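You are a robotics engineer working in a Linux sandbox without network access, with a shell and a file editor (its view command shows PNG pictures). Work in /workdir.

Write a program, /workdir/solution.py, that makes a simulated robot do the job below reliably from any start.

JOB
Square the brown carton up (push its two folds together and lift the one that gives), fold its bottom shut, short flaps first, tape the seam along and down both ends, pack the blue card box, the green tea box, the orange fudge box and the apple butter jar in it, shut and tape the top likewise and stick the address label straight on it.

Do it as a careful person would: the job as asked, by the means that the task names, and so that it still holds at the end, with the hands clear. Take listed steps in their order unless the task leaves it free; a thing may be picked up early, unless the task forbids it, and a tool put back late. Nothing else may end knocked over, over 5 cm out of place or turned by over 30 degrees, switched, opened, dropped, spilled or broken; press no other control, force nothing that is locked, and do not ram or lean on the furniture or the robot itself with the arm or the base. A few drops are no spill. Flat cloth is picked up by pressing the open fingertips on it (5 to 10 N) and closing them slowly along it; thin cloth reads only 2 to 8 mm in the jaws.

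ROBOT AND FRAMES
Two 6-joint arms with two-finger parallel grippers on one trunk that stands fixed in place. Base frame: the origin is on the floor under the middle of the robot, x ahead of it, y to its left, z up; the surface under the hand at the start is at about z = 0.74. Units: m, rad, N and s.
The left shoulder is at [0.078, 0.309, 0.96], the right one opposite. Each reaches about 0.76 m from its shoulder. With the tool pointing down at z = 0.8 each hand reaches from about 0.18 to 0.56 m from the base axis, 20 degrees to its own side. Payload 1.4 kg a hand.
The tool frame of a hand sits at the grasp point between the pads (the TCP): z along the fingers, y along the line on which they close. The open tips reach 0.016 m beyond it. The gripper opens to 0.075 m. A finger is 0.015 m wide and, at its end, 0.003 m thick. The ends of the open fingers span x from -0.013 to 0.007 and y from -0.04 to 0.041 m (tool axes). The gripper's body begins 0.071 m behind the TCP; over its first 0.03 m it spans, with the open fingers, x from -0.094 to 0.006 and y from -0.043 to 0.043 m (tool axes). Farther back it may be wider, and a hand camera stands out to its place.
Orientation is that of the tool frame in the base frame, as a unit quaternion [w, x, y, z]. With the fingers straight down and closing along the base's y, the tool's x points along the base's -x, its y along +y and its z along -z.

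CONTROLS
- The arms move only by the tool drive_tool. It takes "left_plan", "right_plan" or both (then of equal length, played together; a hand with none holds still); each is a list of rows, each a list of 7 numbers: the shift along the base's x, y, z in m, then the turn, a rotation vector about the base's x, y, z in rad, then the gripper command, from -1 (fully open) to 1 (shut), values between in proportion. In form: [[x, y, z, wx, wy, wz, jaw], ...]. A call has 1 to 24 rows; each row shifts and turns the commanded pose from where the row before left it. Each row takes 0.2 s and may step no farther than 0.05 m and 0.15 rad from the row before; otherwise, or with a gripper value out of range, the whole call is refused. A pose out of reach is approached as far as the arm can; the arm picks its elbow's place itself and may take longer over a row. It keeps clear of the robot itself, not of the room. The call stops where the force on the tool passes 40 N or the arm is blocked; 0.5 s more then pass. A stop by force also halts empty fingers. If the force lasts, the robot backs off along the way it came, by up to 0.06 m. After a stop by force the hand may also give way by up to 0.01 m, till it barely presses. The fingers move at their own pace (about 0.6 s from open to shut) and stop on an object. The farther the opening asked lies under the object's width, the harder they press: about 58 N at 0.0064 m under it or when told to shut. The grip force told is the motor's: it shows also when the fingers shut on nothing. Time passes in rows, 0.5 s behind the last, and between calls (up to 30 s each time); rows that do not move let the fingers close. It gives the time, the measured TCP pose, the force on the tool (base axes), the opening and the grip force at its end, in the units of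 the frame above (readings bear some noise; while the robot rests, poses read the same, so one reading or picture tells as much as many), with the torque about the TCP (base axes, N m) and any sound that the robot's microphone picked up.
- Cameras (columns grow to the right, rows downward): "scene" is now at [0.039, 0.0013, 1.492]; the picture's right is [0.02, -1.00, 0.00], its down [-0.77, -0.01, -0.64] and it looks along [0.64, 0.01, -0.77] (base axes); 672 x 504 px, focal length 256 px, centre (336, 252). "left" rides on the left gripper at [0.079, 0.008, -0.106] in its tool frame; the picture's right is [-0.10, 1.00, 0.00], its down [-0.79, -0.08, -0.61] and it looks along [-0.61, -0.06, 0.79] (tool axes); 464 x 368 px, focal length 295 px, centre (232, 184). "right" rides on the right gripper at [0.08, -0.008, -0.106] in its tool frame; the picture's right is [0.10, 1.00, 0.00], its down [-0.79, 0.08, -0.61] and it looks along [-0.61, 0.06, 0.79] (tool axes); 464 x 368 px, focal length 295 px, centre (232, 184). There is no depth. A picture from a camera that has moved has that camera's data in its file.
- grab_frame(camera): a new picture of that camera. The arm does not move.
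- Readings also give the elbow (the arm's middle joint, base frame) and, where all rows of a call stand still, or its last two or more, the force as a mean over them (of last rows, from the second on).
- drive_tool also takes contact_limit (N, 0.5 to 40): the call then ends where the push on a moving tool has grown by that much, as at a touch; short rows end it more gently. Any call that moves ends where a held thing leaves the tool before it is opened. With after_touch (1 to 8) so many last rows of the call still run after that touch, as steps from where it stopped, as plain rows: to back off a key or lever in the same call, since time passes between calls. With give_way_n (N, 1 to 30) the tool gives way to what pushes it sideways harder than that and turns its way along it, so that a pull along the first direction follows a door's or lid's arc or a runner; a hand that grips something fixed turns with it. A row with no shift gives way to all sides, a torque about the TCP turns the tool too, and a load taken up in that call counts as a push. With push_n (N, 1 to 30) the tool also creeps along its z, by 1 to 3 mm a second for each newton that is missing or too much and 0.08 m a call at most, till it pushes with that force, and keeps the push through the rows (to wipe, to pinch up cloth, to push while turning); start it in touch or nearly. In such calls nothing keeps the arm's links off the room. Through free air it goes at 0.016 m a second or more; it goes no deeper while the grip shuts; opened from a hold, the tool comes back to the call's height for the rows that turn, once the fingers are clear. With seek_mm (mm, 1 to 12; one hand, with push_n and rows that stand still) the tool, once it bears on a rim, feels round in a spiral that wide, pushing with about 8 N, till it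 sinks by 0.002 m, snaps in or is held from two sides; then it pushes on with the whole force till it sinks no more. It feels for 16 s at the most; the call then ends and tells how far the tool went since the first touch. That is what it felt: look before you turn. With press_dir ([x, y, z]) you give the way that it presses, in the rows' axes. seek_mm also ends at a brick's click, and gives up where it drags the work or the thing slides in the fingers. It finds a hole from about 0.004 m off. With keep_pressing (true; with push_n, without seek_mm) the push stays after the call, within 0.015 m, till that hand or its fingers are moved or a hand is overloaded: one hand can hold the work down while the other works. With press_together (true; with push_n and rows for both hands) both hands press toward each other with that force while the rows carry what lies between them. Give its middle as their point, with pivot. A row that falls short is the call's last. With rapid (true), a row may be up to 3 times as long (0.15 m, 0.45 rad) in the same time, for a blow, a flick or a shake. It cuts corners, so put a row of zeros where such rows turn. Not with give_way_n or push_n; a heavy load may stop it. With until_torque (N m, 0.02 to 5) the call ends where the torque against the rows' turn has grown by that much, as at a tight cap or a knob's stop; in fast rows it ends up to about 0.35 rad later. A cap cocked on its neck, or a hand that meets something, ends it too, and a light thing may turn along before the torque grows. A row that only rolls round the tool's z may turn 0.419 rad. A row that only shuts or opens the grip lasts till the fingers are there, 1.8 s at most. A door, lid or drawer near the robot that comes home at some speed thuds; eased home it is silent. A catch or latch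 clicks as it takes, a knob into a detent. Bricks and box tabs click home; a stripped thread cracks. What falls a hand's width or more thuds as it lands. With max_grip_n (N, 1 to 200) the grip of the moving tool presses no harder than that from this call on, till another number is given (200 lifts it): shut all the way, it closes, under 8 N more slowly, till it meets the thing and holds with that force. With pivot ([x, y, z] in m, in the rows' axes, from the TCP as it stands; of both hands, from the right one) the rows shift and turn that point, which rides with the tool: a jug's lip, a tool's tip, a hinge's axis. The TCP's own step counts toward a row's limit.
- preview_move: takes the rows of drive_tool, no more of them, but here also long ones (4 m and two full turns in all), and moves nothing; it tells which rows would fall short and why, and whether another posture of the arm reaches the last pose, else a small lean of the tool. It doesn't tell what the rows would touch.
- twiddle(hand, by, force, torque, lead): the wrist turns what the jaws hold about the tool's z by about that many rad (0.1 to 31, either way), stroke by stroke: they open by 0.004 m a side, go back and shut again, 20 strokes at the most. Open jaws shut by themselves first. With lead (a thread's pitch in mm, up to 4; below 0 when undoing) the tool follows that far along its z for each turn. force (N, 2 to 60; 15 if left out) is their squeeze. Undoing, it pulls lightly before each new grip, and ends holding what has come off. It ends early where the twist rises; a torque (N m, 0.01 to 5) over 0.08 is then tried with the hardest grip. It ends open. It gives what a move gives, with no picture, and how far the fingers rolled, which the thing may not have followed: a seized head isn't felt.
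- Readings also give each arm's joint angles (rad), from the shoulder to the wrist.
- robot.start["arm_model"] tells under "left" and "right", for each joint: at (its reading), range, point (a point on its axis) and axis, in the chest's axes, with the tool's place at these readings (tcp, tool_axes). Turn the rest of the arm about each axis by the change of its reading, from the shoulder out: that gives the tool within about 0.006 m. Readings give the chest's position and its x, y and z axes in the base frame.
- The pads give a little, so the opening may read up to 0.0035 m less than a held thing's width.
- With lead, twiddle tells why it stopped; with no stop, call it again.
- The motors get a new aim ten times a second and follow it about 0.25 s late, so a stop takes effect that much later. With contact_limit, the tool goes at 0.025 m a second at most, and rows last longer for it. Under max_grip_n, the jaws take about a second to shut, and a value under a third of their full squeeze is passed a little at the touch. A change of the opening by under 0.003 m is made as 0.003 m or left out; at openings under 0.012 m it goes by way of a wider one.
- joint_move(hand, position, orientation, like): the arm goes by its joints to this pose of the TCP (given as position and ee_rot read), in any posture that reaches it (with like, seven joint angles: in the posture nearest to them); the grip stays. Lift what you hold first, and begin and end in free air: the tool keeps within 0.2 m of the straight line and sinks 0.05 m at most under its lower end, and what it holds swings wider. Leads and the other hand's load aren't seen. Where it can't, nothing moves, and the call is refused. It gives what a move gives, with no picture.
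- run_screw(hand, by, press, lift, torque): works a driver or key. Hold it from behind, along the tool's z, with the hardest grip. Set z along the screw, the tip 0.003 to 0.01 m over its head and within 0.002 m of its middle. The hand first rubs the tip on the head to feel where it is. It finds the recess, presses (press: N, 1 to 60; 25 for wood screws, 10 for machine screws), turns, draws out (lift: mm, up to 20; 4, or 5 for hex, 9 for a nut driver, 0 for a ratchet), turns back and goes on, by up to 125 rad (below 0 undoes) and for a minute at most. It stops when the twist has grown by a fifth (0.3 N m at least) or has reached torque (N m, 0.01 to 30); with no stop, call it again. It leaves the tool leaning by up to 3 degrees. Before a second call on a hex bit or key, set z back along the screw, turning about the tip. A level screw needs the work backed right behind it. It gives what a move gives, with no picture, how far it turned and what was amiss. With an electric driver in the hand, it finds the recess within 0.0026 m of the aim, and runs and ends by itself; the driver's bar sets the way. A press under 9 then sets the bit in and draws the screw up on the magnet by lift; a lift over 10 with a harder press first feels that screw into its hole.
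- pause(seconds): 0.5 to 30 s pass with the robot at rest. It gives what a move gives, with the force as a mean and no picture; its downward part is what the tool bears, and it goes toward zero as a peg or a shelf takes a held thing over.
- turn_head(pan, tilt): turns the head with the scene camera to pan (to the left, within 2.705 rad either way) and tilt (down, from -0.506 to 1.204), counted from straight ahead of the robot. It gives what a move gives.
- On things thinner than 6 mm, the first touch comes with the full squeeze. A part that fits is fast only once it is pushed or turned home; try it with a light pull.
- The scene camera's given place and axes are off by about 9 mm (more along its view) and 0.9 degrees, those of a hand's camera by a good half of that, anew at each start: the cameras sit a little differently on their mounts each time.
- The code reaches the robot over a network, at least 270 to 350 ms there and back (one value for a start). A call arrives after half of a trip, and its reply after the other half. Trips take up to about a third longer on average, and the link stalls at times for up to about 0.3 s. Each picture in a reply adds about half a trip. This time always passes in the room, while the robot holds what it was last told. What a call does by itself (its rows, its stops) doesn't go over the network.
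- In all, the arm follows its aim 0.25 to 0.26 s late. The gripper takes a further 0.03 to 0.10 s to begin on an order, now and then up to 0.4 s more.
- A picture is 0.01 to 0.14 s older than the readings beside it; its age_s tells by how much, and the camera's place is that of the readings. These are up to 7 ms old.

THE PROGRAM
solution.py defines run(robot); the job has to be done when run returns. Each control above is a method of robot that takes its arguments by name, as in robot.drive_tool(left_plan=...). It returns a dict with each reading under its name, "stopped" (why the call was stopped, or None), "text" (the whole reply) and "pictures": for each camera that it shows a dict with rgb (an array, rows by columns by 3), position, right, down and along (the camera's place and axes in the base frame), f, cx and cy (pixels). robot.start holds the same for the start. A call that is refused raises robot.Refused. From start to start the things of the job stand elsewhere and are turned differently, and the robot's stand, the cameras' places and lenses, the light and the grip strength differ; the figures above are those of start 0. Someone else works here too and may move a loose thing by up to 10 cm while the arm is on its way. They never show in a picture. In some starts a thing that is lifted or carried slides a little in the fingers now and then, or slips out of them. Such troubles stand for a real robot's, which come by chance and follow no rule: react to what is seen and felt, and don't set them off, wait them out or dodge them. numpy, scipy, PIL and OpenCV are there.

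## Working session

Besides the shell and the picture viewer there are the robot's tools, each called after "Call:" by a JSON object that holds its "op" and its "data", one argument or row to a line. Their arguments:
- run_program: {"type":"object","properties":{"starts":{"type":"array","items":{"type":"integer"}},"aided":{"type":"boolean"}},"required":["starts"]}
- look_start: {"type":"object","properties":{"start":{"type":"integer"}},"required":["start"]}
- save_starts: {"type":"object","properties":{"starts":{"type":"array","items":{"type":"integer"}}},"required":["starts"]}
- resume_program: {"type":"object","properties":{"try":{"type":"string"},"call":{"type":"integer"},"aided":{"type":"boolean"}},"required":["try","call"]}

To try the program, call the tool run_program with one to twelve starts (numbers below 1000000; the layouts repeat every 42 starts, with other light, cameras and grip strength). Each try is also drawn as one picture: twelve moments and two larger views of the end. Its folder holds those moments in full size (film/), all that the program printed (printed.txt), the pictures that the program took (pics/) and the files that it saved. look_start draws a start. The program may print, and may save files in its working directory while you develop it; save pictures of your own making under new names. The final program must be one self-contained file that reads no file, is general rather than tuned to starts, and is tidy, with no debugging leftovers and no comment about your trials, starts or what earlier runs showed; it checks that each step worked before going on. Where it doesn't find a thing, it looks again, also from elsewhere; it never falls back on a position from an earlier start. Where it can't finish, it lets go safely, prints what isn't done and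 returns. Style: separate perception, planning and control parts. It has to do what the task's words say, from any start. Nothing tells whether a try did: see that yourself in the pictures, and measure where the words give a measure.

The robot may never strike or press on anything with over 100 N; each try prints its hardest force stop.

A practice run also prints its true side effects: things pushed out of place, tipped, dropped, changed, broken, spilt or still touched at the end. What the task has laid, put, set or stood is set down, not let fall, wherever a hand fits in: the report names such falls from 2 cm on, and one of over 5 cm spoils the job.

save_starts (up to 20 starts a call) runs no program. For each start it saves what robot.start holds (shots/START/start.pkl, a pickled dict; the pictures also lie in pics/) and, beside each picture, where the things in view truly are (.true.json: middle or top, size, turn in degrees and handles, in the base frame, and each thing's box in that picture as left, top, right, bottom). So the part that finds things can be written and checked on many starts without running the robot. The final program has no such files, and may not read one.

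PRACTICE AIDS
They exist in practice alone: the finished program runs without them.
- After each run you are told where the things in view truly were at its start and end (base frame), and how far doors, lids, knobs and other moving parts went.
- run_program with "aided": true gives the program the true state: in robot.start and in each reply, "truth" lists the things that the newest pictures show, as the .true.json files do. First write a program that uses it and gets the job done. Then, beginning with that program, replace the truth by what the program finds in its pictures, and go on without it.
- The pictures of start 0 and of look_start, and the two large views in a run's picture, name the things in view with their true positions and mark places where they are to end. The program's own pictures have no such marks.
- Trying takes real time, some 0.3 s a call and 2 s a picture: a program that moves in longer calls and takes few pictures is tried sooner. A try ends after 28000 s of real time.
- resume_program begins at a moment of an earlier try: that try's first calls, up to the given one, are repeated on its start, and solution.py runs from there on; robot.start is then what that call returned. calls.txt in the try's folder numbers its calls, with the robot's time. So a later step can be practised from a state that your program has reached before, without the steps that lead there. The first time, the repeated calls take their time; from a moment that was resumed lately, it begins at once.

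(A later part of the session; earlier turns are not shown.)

```bash
cd /workdir && cat s3.py s4.py; cat e_survey.py t_per.py t_cam.py
```

```text
def gunR(s,el):
    e=np.radians(el); z=V(0,0,1); u=-(np.cos(e)*s+np.sin(e)*z); v=-np.sin(e)*s+np.cos(e)*z; return np.c_[u,v,np.cross(u,v)]
GP=V(-.197,.0325,-.004); GR=Ry(-8)@Rz(180)@DOWN
def gun_t(p,R,jaw=1): return (p+R@GP,R@GR,jaw)
ROLLER=-GR.T@GP
def gun_truth(b):
    for t in b.r['truth']:
        if 'tape' in t['name']: print('  ',{k:v for k,v in t.items() if k not in('box','foot_top_z')})
def look(b,h,at,d,R):
    o=V(.08,0,-.106); al=V(-.61,0,.79)
    b.go(h,V(*at)-R@(o+al*d),R,quiet=1); return b.pic(h)
def pick_gun(b,hp,yaw):
    p=V(*hp)+Rz(yaw)@V(.034,0,0); R=Rz(24)@GR
    b.go(Rr,p+[0,0,.12],Rz(110)@Ry(-8)@Rz(180)@DOWN,-1,quiet=1)
    b.go(Rr,p+[0,0,.08],R,-1); b.fine(Rr,(p+[0,0,-.004],R,-1)); b.grip(Rr,1); b.show(Rr); b.grip(Rr,-.3); b.grip(Rr,1)
    b.pic('scene'); gun_truth(b)
    b.go(Rr,p+[0,0,.10],R,step=.015); b.pic('scene'); gun_truth(b)

GLOAD=(4.5,GR.T@(V(-.155,.05,0)-GP))
def roller(b): return b.p(Rr)+b.R(Rr)@ROLLER
def hold_flaps(b,c,W,y=.06):
    R=W@Rx(-48)@Rz(-90)@DOWN; j=-.45
    b.go(L,*T(c+W@V(0,y+.06,.10),R,j),quiet=1); b.go(L,*T(c+W@V(0,y,.05),R,j),quiet=1)
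    b.rows({L:b.path(L,[b.ff(L,T(c+W@V(0,y,z),R,j),[0,0,-F]) for z,F in((.03,3),(.015,9),(.002,17))],step=.006)}); b.show(L)
def gmove(b,c,W,pts,**kw):
    s=W[:,1]
    b.rows({Rr:b.path(Rr,[b.ff(Rr,gun_t(c+W@V(0,y,z),gunR(s,el)),W@V(0,fy,fz),at=ROLLER) for y,z,el,fy,fz in pts],**{'step':.008,'astep':.05,**kw})})
    u=W.T@(b.R(Rr)@GR.T)[:,0]
    print('%.0fs roller'%b.r['time'],np.round(W.T@(roller(b)-c)*1000).astype(int),'want',pts[-1][:3],'el %.0f'%np.degrees(np.arctan2(-u[2],-u[1])),'F',np.round(W.T@b.F(Rr),1))
def turn(b,to,yaw):
    c,W=stand_pose(b); y0=np.degrees(np.arctan2(W[1,0],W[0,0])); RR={L:Ry(-15)@Rx(-50)@DOWN,Rr:Ry(-15)@Rx(50)@DOWN}
    def hands(c,W,d,z,F=0): return [b.ff(h,T(c+W@V(0,sg*(.1135+d),z),RR[h],1),W@V(0,-sg*F,0)) for h,sg in((L,1),(Rr,-1))]
    b.go2(*hands(c,W,.05,.06)); b.go2(*hands(c,W,.02,-.06)); b.go2(*hands(c,W,0,-.06,3),step=.008)
    c=V(*to,c[2]); b.go2(*hands(c,Rz(yaw),.002,-.06,3),step=.005); b.go2(*hands(c,Rz(yaw),.03,-.05)); b.go2(*hands(c,Rz(yaw),.06,.08)); box_pose(b)
def true_roller(b):
    t=[t for t in b.r['truth'] if t['name']=='red tape gun'][0]; G=b.R(Rr)@GR.T
    d=V(*t['centre'])-t['handles'][0]; a=G@V(.0935,.017,0); G=rotv(np.cross(a,d)/np.linalg.norm(a)/np.linalg.norm(d))@G
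    return V(*t['centre'])+G@V(.1405,-.0495,0),G
def rep(b,pic=True):
    cc,W=stand_pose(b); p,G=true_roller(b); u=W.T@G[:,0]
    print('   true',np.round(W.T@(p-cc)*1000).astype(int),'el %.0f'%np.degrees(np.arctan2(-u[2],-u[1])),'w',np.round(W.T@G[:,2],2))
    ex=[t for t in b.r['truth'] if 'tape' in t['name'] and 'gun' not in t['name']]
    if ex: print(ex)
    return p-roller(b)
def gfollow(b,c,W,pts,X,every=2,seg=.008):
    """pts: y,z,el,normal angle (0=+y,-90=down),force"""
    P=[]
    for a,e in zip(pts,pts[1:]):
        a,e=V(*a),V(*e); n=int(max(np.linalg.norm((e-a)[:2])/seg,abs(e[2]-a[2])/3))+1; P+=[a+(e-a)*k/n for k in range(1,n+1)]
    for i in range(0,len(P),every):
        rows=[]
        for y,z,el,na,F in P[i:i+every]:
            n=W@V(0,np.cos(np.radians(na)),np.sin(np.radians(na))); p=c+W@V(0,y,z)
            rows.append(b.ff(Rr,gun_t(p,gunR(W[:,1],el)),n*F+X,at=ROLLER))
        b.rows({Rr:b.path(Rr,rows,step=.04)})
        e=p-roller(b)
        if F>0: e-=n*(e@n)
        K=b.stiff(Rr,ROLLER)
        if F>0:
            B=np.c_[W[:,0],np.cross(W[:,0],n)]; Kt=B.T@K@B; X=X+.6*B@Kt@B.T@e
        else: X=X+.6*K@e
        X*=min(1,6/np.linalg.norm(X))
    print('%.0fs roller'%b.r['time'],np.round(W.T@(roller(b)-c)*1000).astype(int),'want',pts[-1][:3],'X',np.round(W.T@X,1))
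    return X
def gfollow(b,c,W,pts,X,every=2,seg=.007,log=False):
    """pts: y,z,el,normal angle (0=+y,-90=down),force"""
    P=[]
    for a,e in zip(pts,pts[1:]):
        a,e=V(*a),V(*e); n=int(max(np.linalg.norm((e-a)[:2])/seg,abs(e[2]-a[2])/3,abs(e[4]-a[4])/1.5))+1; P+=[a+(e-a)*k/n for k in range(1,n+1)]
    for i in range(0,len(P),every):
        rows=[]
        for y,z,el,na,F in P[i:i+every]:
            n=W@V(0,np.cos(np.radians(na)),np.sin(np.radians(na))); p=c+W@V(0,y,z)
            if F>0: p=p+n*np.clip((roller(b)-p)@n,-.015,.015); X=X-n*(X@n)
            rows.append(b.ff(Rr,gun_t(p,gunR(W[:,1],el)),n*F+X,at=ROLLER))
        r=b.rows({Rr:b.path(Rr,rows,step=.04)})
        e=p-roller(b); K=b.stiff(Rr,ROLLER)
        if F>0:
            B=np.c_[W[:,0],np.cross(W[:,0],n)]; X=X+.6*B@np.linalg.solve(B.T@np.linalg.inv(K)@B,B.T@e)
        else: X=X+.6*K@e
        X*=min(1,5/np.linalg.norm(X))
        if log: print(np.round(W.T@(roller(b)-c)*1000).astype(int)[1:],'%.0f'%el,r.get('heard') or '',end='; ')
    print('%.0fs roller'%b.r['time'],np.round(W.T@(roller(b)-c)*1000).astype(int),'X',np.round(W.T@X,1))
    return X
def turn(b,to,yaw):
    c,W=stand_pose(b); y0=np.degrees(np.arctan2(W[1,0],W[0,0]))
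    def hands(c,y,d,z,F=0):
        W=Rz(y); return [b.ff(h,T(c+W@V(0,sg*(.1135+d),z),Rz(y*.6)@Ry(-15)@Rx(-50*sg)@DOWN,1),W@V(0,-sg*F,0)) for h,sg in((L,1),(Rr,-1))]
    b.go2(*hands(c,y0,.05,.06)); b.go2(*hands(c,y0,.02,-.06)); b.go2(*hands(c,y0,0,-.06,3),step=.008)
    e=V(*to,c[2]); P=[hands(c+(e-c)*k,y0+(yaw-y0)*k,.002,-.06,3) for k in np.linspace(0,1,25)[1:]]
    b.rows({L:[p[0] for p in P],Rr:[p[1] for p in P]})
    b.go2(*hands(e,yaw,.03,-.05)); b.go2(*hands(e,yaw,.03,.04)); box_pose(b)
gb=np.array([(0,0,0,.028),(-.05,.02,0,.03),(-.117,.056,0,.062)]+[(u,.0325,0,.02) for u in(-.19,-.23,-.28)])
def gunballs(c,W,pts):
    out=[];mm=9
    for y,z,el in pts:
        p=c+W@V(0,y,z); G=gunR(W[:,1],el); t=gun_t(p,G); q,m=aik(Rr,t[0],t[1]); mm=min(mm,m)
        A=arm_balls(Rr,q,.022); out+=[A,np.c_[p+gb[:,:3]@G.T,gb[:,3]]]; mm=min(mm,plat_clear(A)*10)
    return np.vstack(out),mm
def search(c,W,B,tips,gap=0):
    res=[]
    for tp in tips:
      for az in range(0,360,15):
        for tilt in(0,15,30,45,60):
          for roll in range(0,360,30):
            R=W@Rz(az)@Ry(tilt)@Rz(roll)@DOWN; t=T(c+W@V(*tp),R); q,m=aik(L,t[0],R)
            if m<.2: continue
            A=arm_balls(L,q,gap)
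            if (A[16:,2]-A[16:,3]).min()<c[2]+.005: continue
            res.append((min(ball_dist(A,B),plat_clear(A)),round(float(m),2),tp,az,tilt,roll))
    res.sort(key=lambda r:-r[0]); return res[:3]
def gfollow(b,c,W,pts,X,every=2,seg=.007,track=None):
    """pts: y,z,el,Fy,Fz ; track: axis (1|2) whose nominal is the measured place"""
    P=[]
    for a,e in zip(pts,pts[1:]):
        a,e=V(*a),V(*e); n=int(max(np.linalg.norm((e-a)[:2])/seg,abs(e[2]-a[2])/3,np.abs(e-a)[3:].max()/1.5))+1; P+=[a+(e-a)*k/n for k in range(1,n+1)]
    for i in range(0,len(P),every):
        rows=[]; m=W.T@(roller(b)-c)
        for y,z,el,fy,fz in P[i:i+every]:
            p=V(0,y,z); F=V(0,fy,fz)
            if track: p[track]+=np.clip(m[track]-p[track],-.02,.02)
            X=X*(F==0); rows.append(b.ff(Rr,gun_t(c+W@p,gunR(W[:,1],el)),W@(F+X),at=ROLLER))
        r=b.rows({Rr:b.path(Rr,rows,step=.04)})
        m=W.T@(roller(b)-c); C=W.T@np.linalg.inv(b.stiff(Rr,ROLLER))@W; k=F==0
        X[k]+=.6*np.linalg.solve(C[k][:,k],(p-m)[k]); X=np.clip(X,-3,3)
        print(np.round(m*1000).astype(int)[1:],r.get('heard') or '',end='; ')
    print('X',np.round(X,1))
    return X
def padR(W,sg,al,lean,flip):
    """open hand whose outer finger's pad edge meets the end wall on side sg; returns R and the contact point in the tool frame"""
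    R=W@Ry(-lean)@Rx(-sg*al)@Rz(flip)@DOWN
    return R,V(0,np.sign((R.T@W[:,1])[1])*sg*.0375,.014)
def tumble_path(c,W,d=.022,back=-.09):
    g=V(-.1668+d,0,.184-d); out=[]
    for phi in range(0,91,5):
        e=np.interp(phi,[0,45],[.0834,back]); out.append(V(c[0],c[1],.74)+W@(V(e,0,0)+Ry(phi)@g))
    return np.array(out)
def pad_search(c,W,h):
    sg=1 if h==L else -1; P=tumble_path(c,W)+W@V(0,sg*.1135,0); res=[]
    for al in(25,30,35,40,50):
        for lean in range(-30,61,10):
            for flip in(0,180):
                R,at=padR(W,sg,al,lean,flip); q,m=aik(h,P-R@at,np.broadcast_to(R,(len(P),3,3))); res.append((round(float(m.min()),2),al,lean,flip))
    return sorted(res)[::-1]
def tumble(b,to,yaw,F=5,d=.022):
    c,W0=stand_pose(b); y0=np.degrees(np.arctan2(W0[1,0],W0[0,0])); g=V(-.1668+d,0,.184-d); foot=V(c[0],c[1],.74)
    LEAN={L:10,Rr:48}
    def hands(p,y,out=0,F=0):
        o={}; W=Rz(y)
        for h,sg in((L,1),(Rr,-1)):
            R,at=padR(W,sg,35,LEAN[h],0); o[h]=b.ff(h,(p+W@V(0,sg*(.1135+out),0)-R@at,R,-1),W@V(0,-sg*F,0)+[0,0,.13*F],at=at)
        return o
    p0=foot+W0@(V(.0834,0,0)+g)
    for h in ARM: b.jgo(h,hands(p0+[0,0,.05],y0,.03)[h])
    b.go2(*hands(p0,y0,.015).values(),step=.02); b.go2(*hands(p0,y0,0).values(),step=.008); b.go2(*hands(p0,y0,0,F).values(),step=.006); box_pose(b)
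    def seg(phis):
        P=[]
        for phi in phis:
            k=np.clip(phi/45,0,1); y=y0+(yaw-y0)*k; e=(foot+W0@V(.0834,0,0))*(1-k)+k*(V(*to,.74)+Rz(yaw)@V(-.09,0,0))
            P.append(hands(e+Rz(y)@Ry(phi)@g+[0,0,np.interp(phi,[0,15,40,50,85,90],[0,.01,.01,-.003,-.003,0])],y,0,F))
        b.rows({h:[p[h] for p in P] for h in ARM}); b.show(L); b.show(Rr); box_pose(b)
        return e+Rz(y)@Ry(phi)@g
    seg(np.arange(2,25,2)); seg(np.arange(26,47,2)); seg(np.arange(48,69,2.5)); p=seg(np.arange(70,91,2.5))
    b.go2(*hands(p,yaw,.015).values(),step=.01); b.go2(*hands(p+[0,0,.05],yaw,.03).values()); box_pose(b)
def run(robot):
    robot=Dev(robot); d=Driver(robot)
    room=Room([BASE.box((.1,-1,0),(1.2,1,.83)),BASE.box((.56,-.6,0),(1.2,.1,1.02))])
    def park(a): d.travel(Path(a,*a.chain(Arm.PARKED)[:2],spot=NIL),room)
    try:
        for a in ARMS: park(a)
        d.call('turn_head',pan=0,tilt=1.05); d.call('grab_frame',camera='scene')
        E=[]
        for (xl,yl,zl),(xr,yr,zr),tilt,lean,roll in (((.30,.18,.87),(.30,-.36,.87),50,20,90),((.47,.2,.87),(.46,-.34,.87),45,35,90),((.40,0,.87),(.32,-.12,.87),50,20,90),((.32,.06,.95),(.44,-.12,.95),60,30,90),((.40,.15,.87),(.40,-.2,.87),45,20,0)):
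            for a,p in((LEFT,V(xl,yl,zl)),(RIGHT,V(xr,yr,zr))):
                t,l,r=choices(tilt+V(0,-10,10,-20),lean+V(0,-10,10,20),roll+V(0,-20,-40,-60,20))
                path=room.beside(d.here(other(a))).best(Path(a,p,Ry(-l)@Rx(-a.side*t)@Rz(-a.side*r)@DOWN),(abs(t-tilt)+abs(l-lean)+abs(r-roll)/2)/30)
                d.travel(path,room); E.append(d.error(a)*1000)
            d.call('grab_frame',camera='scene')
        print(np.round(np.mean(E,0),1),np.round(np.std(E,0),1),d.reading['time'])
    except Setback as e: print(e)
    robot.save()
from dv import *
from core import *
import time
np.set_printoptions(precision=3,suppress=True,linewidth=200)
ims=[]
for n,L in logs('054'):
    t0=time.time(); v=View(L[0]['pic']); T={}
    for e in L: T.update(e['T'])
    v.hidden|=v.mask([PLATFORM.corners()],2)
    for a in ARMS: v.hide(*a.balls(Arm.PARKED))
    tb=find_table(v); lf=find_leaflet(v,tb); ok=lambda p:tb.inset(p)>0 and p[0]<.75
    th=[tb,lf]
    ok=lambda p:tb.inset(p)>0 and not v.mask(lf.hulls())[tuple(v.project(p).astype(int)[::-1])]
    th+=[find_good(v,g,ok) for g in GOODS]+[find_feeder(v,ok),find_gun(v,ok)]
    ev=np.where(v.mask(tb.hulls()),2*v.brown()-1,-v.pale()); ev[v.mask([b.corners() for t in th[1:] if t for b in t.boxes()],1)&(ev>0)]=0
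    gs=[Carton(x,y,yaw) for x in np.arange(.25,.56,.04) for y in np.arange(-.35,.05,.04) for yaw in(-30,-10,10,30)]
    c=Fit(v,ev,gs).refine(gs,PLACE,keep=1); c=Fit(v,ev,[c]).refine([c],PLACE); th.append(c)
    im=cv2.resize(L[0]['pic']['rgb'],None,fx=2,fy=2,interpolation=cv2.INTER_CUBIC); im[cv2.resize(np.uint8(v.hidden),None,fx=2,fy=2)>0]//=2
    for t in th:
        if t:
            for h in t.hulls(): cv2.polylines(im,[cv2.convexHull(np.int32((v.project(h)+.5)*2*16-8))],True,(0,255,255),1,cv2.LINE_AA,4)
    ims.append(cv2.resize(im[140:740,300:1280],None,fx=.5,fy=.5,interpolation=cv2.INTER_AREA))
    print(n,'%.1fs'%(time.time()-t0),'table',np.array([tb.x,tb.yaw,tb.y]),'leaf',lf and np.array([lf.x-tb.x,lf.y,lf.yaw]),'gun',th[7] and np.array([th[7].x,th[7].y,th[7].yaw]),[t is not None for t in th].count(False))
    pickle.dump((th,T),open(f'/tmp/th{n}.pkl','wb'))
mont(ims,3)
from dv import *
from core import *
np.set_printoptions(precision=1,suppress=True,linewidth=200)
CAM={}; EE=[];YY=[]
def flat_true(T):
    I=T['brown carton inside']; yaw=I['yaw']+90; return np.r_[V(*I['top'][:2])+(Rz(yaw)@V(.045,0,0))[:2],yaw]
for n,L in logs('054'):
    th,T=pickle.load(open(f'/tmp/th{n}.pkl','rb')); v=View(L[0]['pic']); X=[];U=[];Y=[];N=[]
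    for g in th[2:6]:
        t=T[g.name]; X.append(t['centre']); U.append(v.project(g.boxes()[0].origin)); Y.append(0 if g.round else wrapped(g.yaw-t['yaw'],180))
    t=T['address label']; X.append(t['centre']); U.append(v.project(th[6].label().origin)); Y.append(wrapped(th[6].yaw-t['yaw']-90))
    x,y,yaw=flat_true(T); c=th[8]; Y.append(c.yaw-yaw)
    for p in((.13,.11),(-.13,.11),(.13,-.27),(-.13,-.27)): X.append(Frame.level(x,y,yaw).at(*p,.005)); U.append(v.project(c.frame.at(*p,.005)))
    X=np.array(X);U=np.array(U); o,A=v.origin,v.axes
    def res(z):
        v.origin=o+z[:3]; v.axes=turn_of(z[3:])@A; return np.r_[((v.project(X)-U)/.3).ravel(),z[:3]/.007,z[3:]/.012]
    z=least_squares(res,np.zeros(6)).x; res(z); CAM[n]=z
    E=np.array([v.ground(u,x[2])-x for u,x in zip(U,X)])*1000
    EE.append(E); YY.append(np.array(Y)+np.degrees(z[5]))
    if 0: print(n,z[:3]*1000,np.degrees(z[3:]),'res',length(E),'yaw',np.array(Y)-np.degrees(-z[5]))
    if 0 and 'leaflet' in T: l=th[1]; p=v.ground(View(L[0]['pic']).project(l.frame.at(.14,0,.262)),1.002); print('    leaf',(p-T['leaflet']['centre'])*1000,round(l.yaw-90-T['leaflet']['yaw'],1))
    if 0 and 'red tape gun' in T: l=th[7]; t=T['red tape gun']; print('    gun',(v.ground(View(L[0]['pic']).project(l.frame.at(-.234,.0325,.029)),.769)-t['handles'][0])*1000,l.yaw+np.degrees(z[5])-t['yaw'])
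pickle.dump(CAM,open('/tmp/cam.pkl','wb'))
print(np.mean(EE,0)[:,:2].T,np.std(EE,0)[:,:2].T,sep='\n')
print(np.mean(YY,0),np.std(YY,0),np.abs(EE).max(0).max(1))
```

```bash
cd /workdir && ls /tmp/cam.pkl /tmp/th*.pkl | head -3; cat > t_tip.py <<'E'
from dv import *
from core import *
import sys
CAM=pickle.load(open('/tmp/cam.pkl','rb'))
def pose(e,a):
    w,x,y,z=e[a.name+'_ee_rot']; return Frame(V(*e[a.name+'_position']),Rotation.from_quat([x,y,z,w]).as_matrix())
ims=[]
for n,L in logs('054'):
    if n not in (6,17,22,36): continue
    for a in ARMS:
      for e in L[1:]:
        v=View(e['pic'],CAM[n][:3],CAM[n][3:]); P=pose(e,a); u=v.project(P.place(TIP)); c=np.int32(u)-20
        im=cv2.resize(e['pic']['rgb'][c[1]:c[1]+40,c[0]:c[0]+40],None,fx=4,fy=4,interpolation=cv2.INTER_CUBIC)
        cv2.circle(im,tuple(np.int32(((u-c+.5)*4-.5)*16)),30,(255,0,0),-1,cv2.LINE_AA,4)
        ims.append(im)
mont(ims,10)
E
python t_tip.py
```

```text
/tmp/cam.pkl
/tmp/th10.pkl
/tmp/th12.pkl
```

View /workdir/v/a.png

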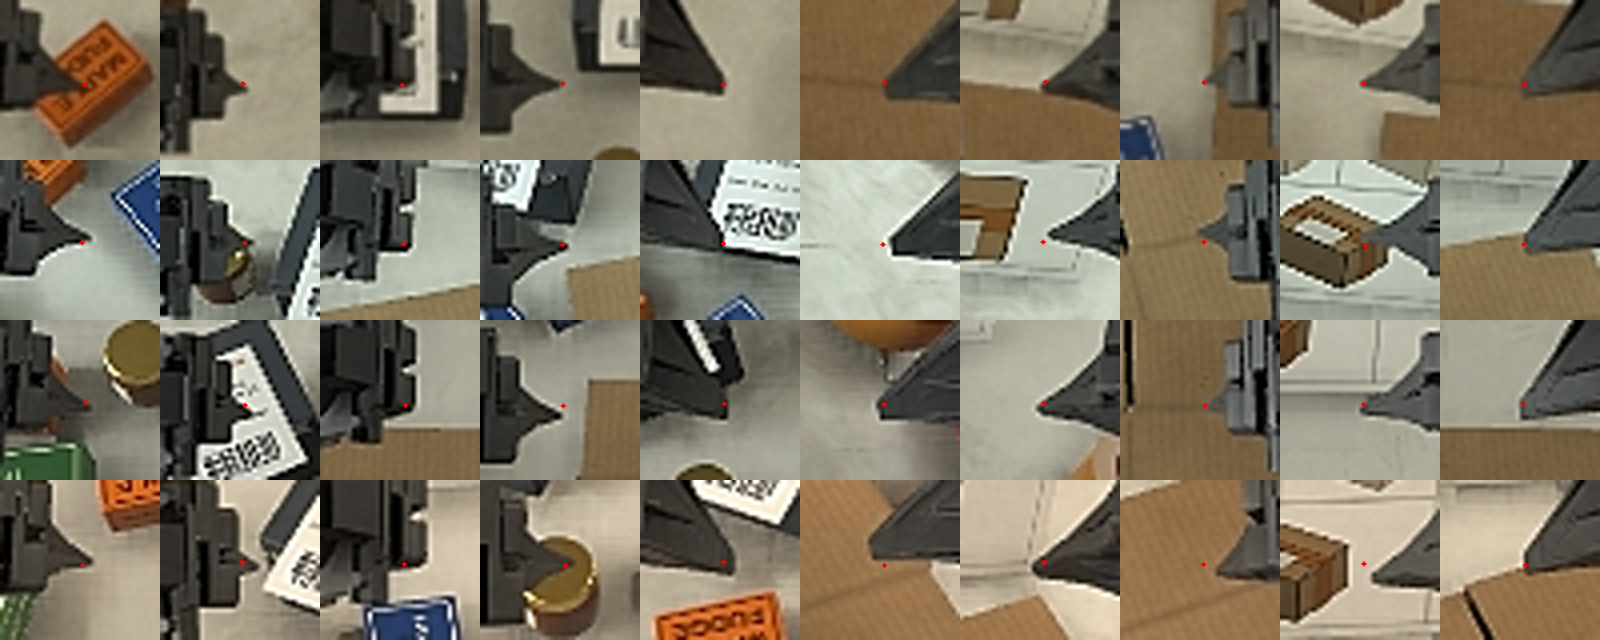

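```bash
cd /workdir && ls shots/3/pics; python - <<'E'
import json
for c in('left','right'):
    T=json.load(open(f'/workdir/shots/3/pics/000_{c}.true.json'))
    print(c,json.dumps(T)[:1500])
E
python mont.py v/a.png 4 0.8 shots/3/pics/000_left.png shots/3/pics/000_right.png shots/4/pics/000_left.png shots/4/pics/000_right.png shots/5/pics/000_left.png shots/5/pics/000_right.png shots/6/pics/000_left.png shots/6/pics/000_right.png
```

```text
000_left.json
000_left.png
000_left.true.json
000_right.json
000_right.png
000_right.true.json
000_scene.json
000_scene.png
000_scene.true.json
left {"time_s": 0.0, "things": [{"name": "brown carton", "centre": [0.475, -0.194, 0.742], "size": [0.22, 0.101, 0.004], "yaw": -79.0, "tilt": 0, "foot_top_z": [0.74, 0.743], "box": [78, 132, 120, 189]}, {"name": "blue card box", "centre": [0.364, -0.001, 0.75], "size": [0.09, 0.058, 0.02], "yaw": 37.0, "tilt": 0, "foot_top_z": [0.74, 0.76], "box": [94, 48, 194, 145]}, {"name": "brown carton inside", "top": [0.431, -0.203, 0.823], "size": [0.208, 0.148], "yaw": -79.0}, {"name": "green tea box", "centre": [0.314, 0.116, 0.759], "size": [0.1, 0.052, 0.038], "yaw": -23.0, "tilt": 0, "foot_top_z": [0.74, 0.778], "box": [207, 0, 301, 109]}, {"name": "orange fudge box", "centre": [0.463, 0.196, 0.755], "size": [0.075, 0.048, 0.03], "yaw": 121.0, "tilt": 0, "foot_top_z": [0.74, 0.77], "box": [281, 132, 353, 198]}, {"name": "apple butter jar", "centre": [0.355, 0.218, 0.764], "size": [0.048, 0.048, 0.048], "yaw": -108.0, "tilt": 0, "foot_top_z": [0.74, 0.788], "box": [324, 52, 386, 115]}, {"name": "address label", "centre": [0.601, 0.063, 0.815], "size": [0.076, 0.114, 0.0], "yaw": -120.0, "tilt": 0, "foot_top_z": [0.814, 0.816], "box": [184, 243, 265, 299]}, {"name": "brown carton left bottom flap",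 "centre": [0.383, -0.182, 0.748], "handles": [[0.357, -0.213, 0.749]], "moves": "turns", "axis": [0.2, -0.98, 0.03], "pivot": [0.423, -0.174, 0.748], "now": 0.0, "shut_open": [90.0, 0.0], "box": [0, 74, 80, 161]}, {"name": "brown carton front bottom flap", "centre": [0.385, -0.212, 0.742], "h
right {"time_s": 0.0, "things": [{"name": "brown carton", "centre": [0.475, -0.194, 0.742], "size": [0.22, 0.101, 0.004], "yaw": -79.0, "tilt": 0, "foot_top_z": [0.74, 0.743]}, {"name": "blue card box", "centre": [0.364, -0.001, 0.75], "size": [0.09, 0.058, 0.02], "yaw": 37.0, "tilt": 0, "foot_top_z": [0.74, 0.76], "box": [290, 45, 363, 134]}, {"name": "brown carton inside", "top": [0.431, -0.203, 0.823], "size": [0.208, 0.148], "yaw": -79.0}, {"name": "green tea box", "centre": [0.314, 0.116, 0.759], "size": [0.1, 0.052, 0.038], "yaw": -23.0, "tilt": 0, "foot_top_z": [0.74, 0.778], "box": [386, 2, 464, 116]}, {"name": "orange fudge box", "centre": [0.463, 0.196, 0.755], "size": [0.075, 0.048, 0.03], "yaw": 121.0, "tilt": 0, "foot_top_z": [0.74, 0.77], "box": [402, 142, 464, 193]}, {"name": "apple butter jar", "centre": [0.355, 0.218, 0.764], "size": [0.048, 0.048, 0.048], "yaw": -108.0, "tilt": 0, "foot_top_z": [0.74, 0.788]}, {"name": "address label", "centre": [0.601, 0.063, 0.815], "size": [0.076, 0.114, 0.0], "yaw": -120.0, "tilt": 0, "foot_top_z": [0.814, 0.816], "box": [288, 254, 300, 267]}, {"name": "brown carton left bottom flap", "centre": [0.383, -0.182, 0.748], "handles": [[0.357, -0.213, 0.749]], "moves": "turns", "axis": [0.2, -0.98, 0.03], "pivot": [0.423, -0.174, 0.748], "now": 0.0, "shut_open": [90.0, 0.0], "box": [104, 52, 244, 131]}, {"name": "brown carton front bottom flap", "centre": [0.385, -0.212, 0.742], "handles": [[0.347, -0.183, 0.742]], "moves": "turns",
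```

View /workdir/v/a.png

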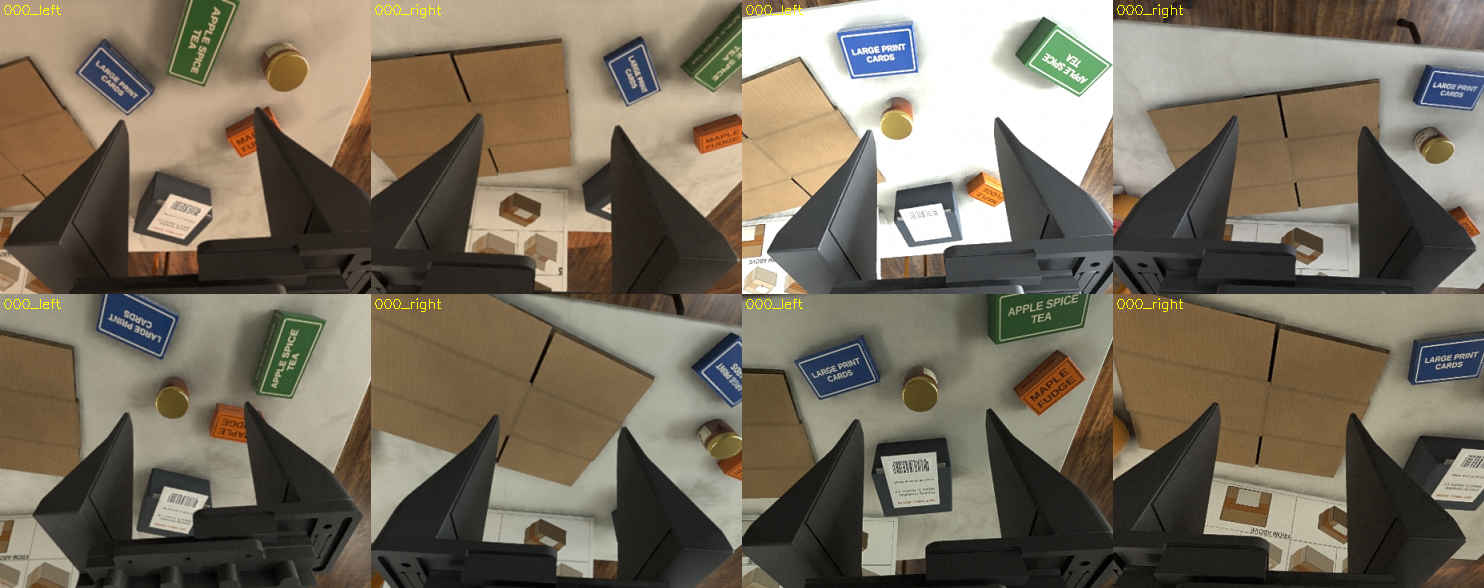

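```bash
cd /workdir && cat > e_err.py <<'E'
def run(robot):
    robot=Dev(robot); d=Driver(robot); rng=np.random.default_rng(1)
    room=Room([BASE.box((.1,-1,0),(1.2,1,.82)),BASE.box((.56,-.6,0),(1.2,.1,1.02))])
    def park(a): d.travel(Path(a,*a.chain(Arm.PARKED)[:2],spot=NIL),room)
    T={t['name']:t for t in robot.start['truth']}; c=np.mean([T[g.name]['centre'] for g in GOODS],0)
    try:
        for a in ARMS: park(a)
        d.call('turn_head',pan=0,tilt=1.05); d.call('grab_frame',camera='scene')
        for a,n in((LEFT,18),(RIGHT,6)):
          for i in range(n):
            q=rng.uniform(Arm.LOW+.25,Arm.HIGH-.25,(400000,6)); p,R=a.chain(q)[:2]; cam=p+R@V(.08,0,-.106); to=c-cam
            ok=(length(to)<.42)&(length(to)>.25)&((R@V(-.61,0,.79)*to).sum(-1)/length(to)>cosd(18))&(((R@V(.79,0,.61))*to).sum(-1)<0)&(R[:,2,2]<-.3)&(p[:,0]>.22)&(p[:,2]<1)&(a.solve(p,R)[1]>.2)&(to[:,2]<-.2)
            q=q[ok]; q=q[room.beside(d.here(other(a))).clearance(a,q,.075)>.02]
            if not len(q): print('none'); continue
            p,R=a.chain(q[0])[:2]; d.travel(Path(a,p,R,.075,spot=NIL),room); d.pause(.5); d.call('grab_frame',camera=a.name)
            if i%2==0: d.call('grab_frame',camera='scene')
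          park(a)
    except Setback as e: print(e)
    robot.save()
E
python build.py e_err.py && python - <<'E'
import pickle,json,re
s=open('/workdir/mock.py').read()
if 'truth' not in s:
    s=s.replace("s.t=0; s.n=0","s.t=0; s.n=0; s.start['truth']=__import__('json').load(open(f'/workdir/shots/{n}/pics/000_scene.true.json'))['things']")
    open('/workdir/mock.py','w').write(s)
E
python mock.py 6 36
```

```text
101 calls 13.4 s
98 calls 13.2 s
```

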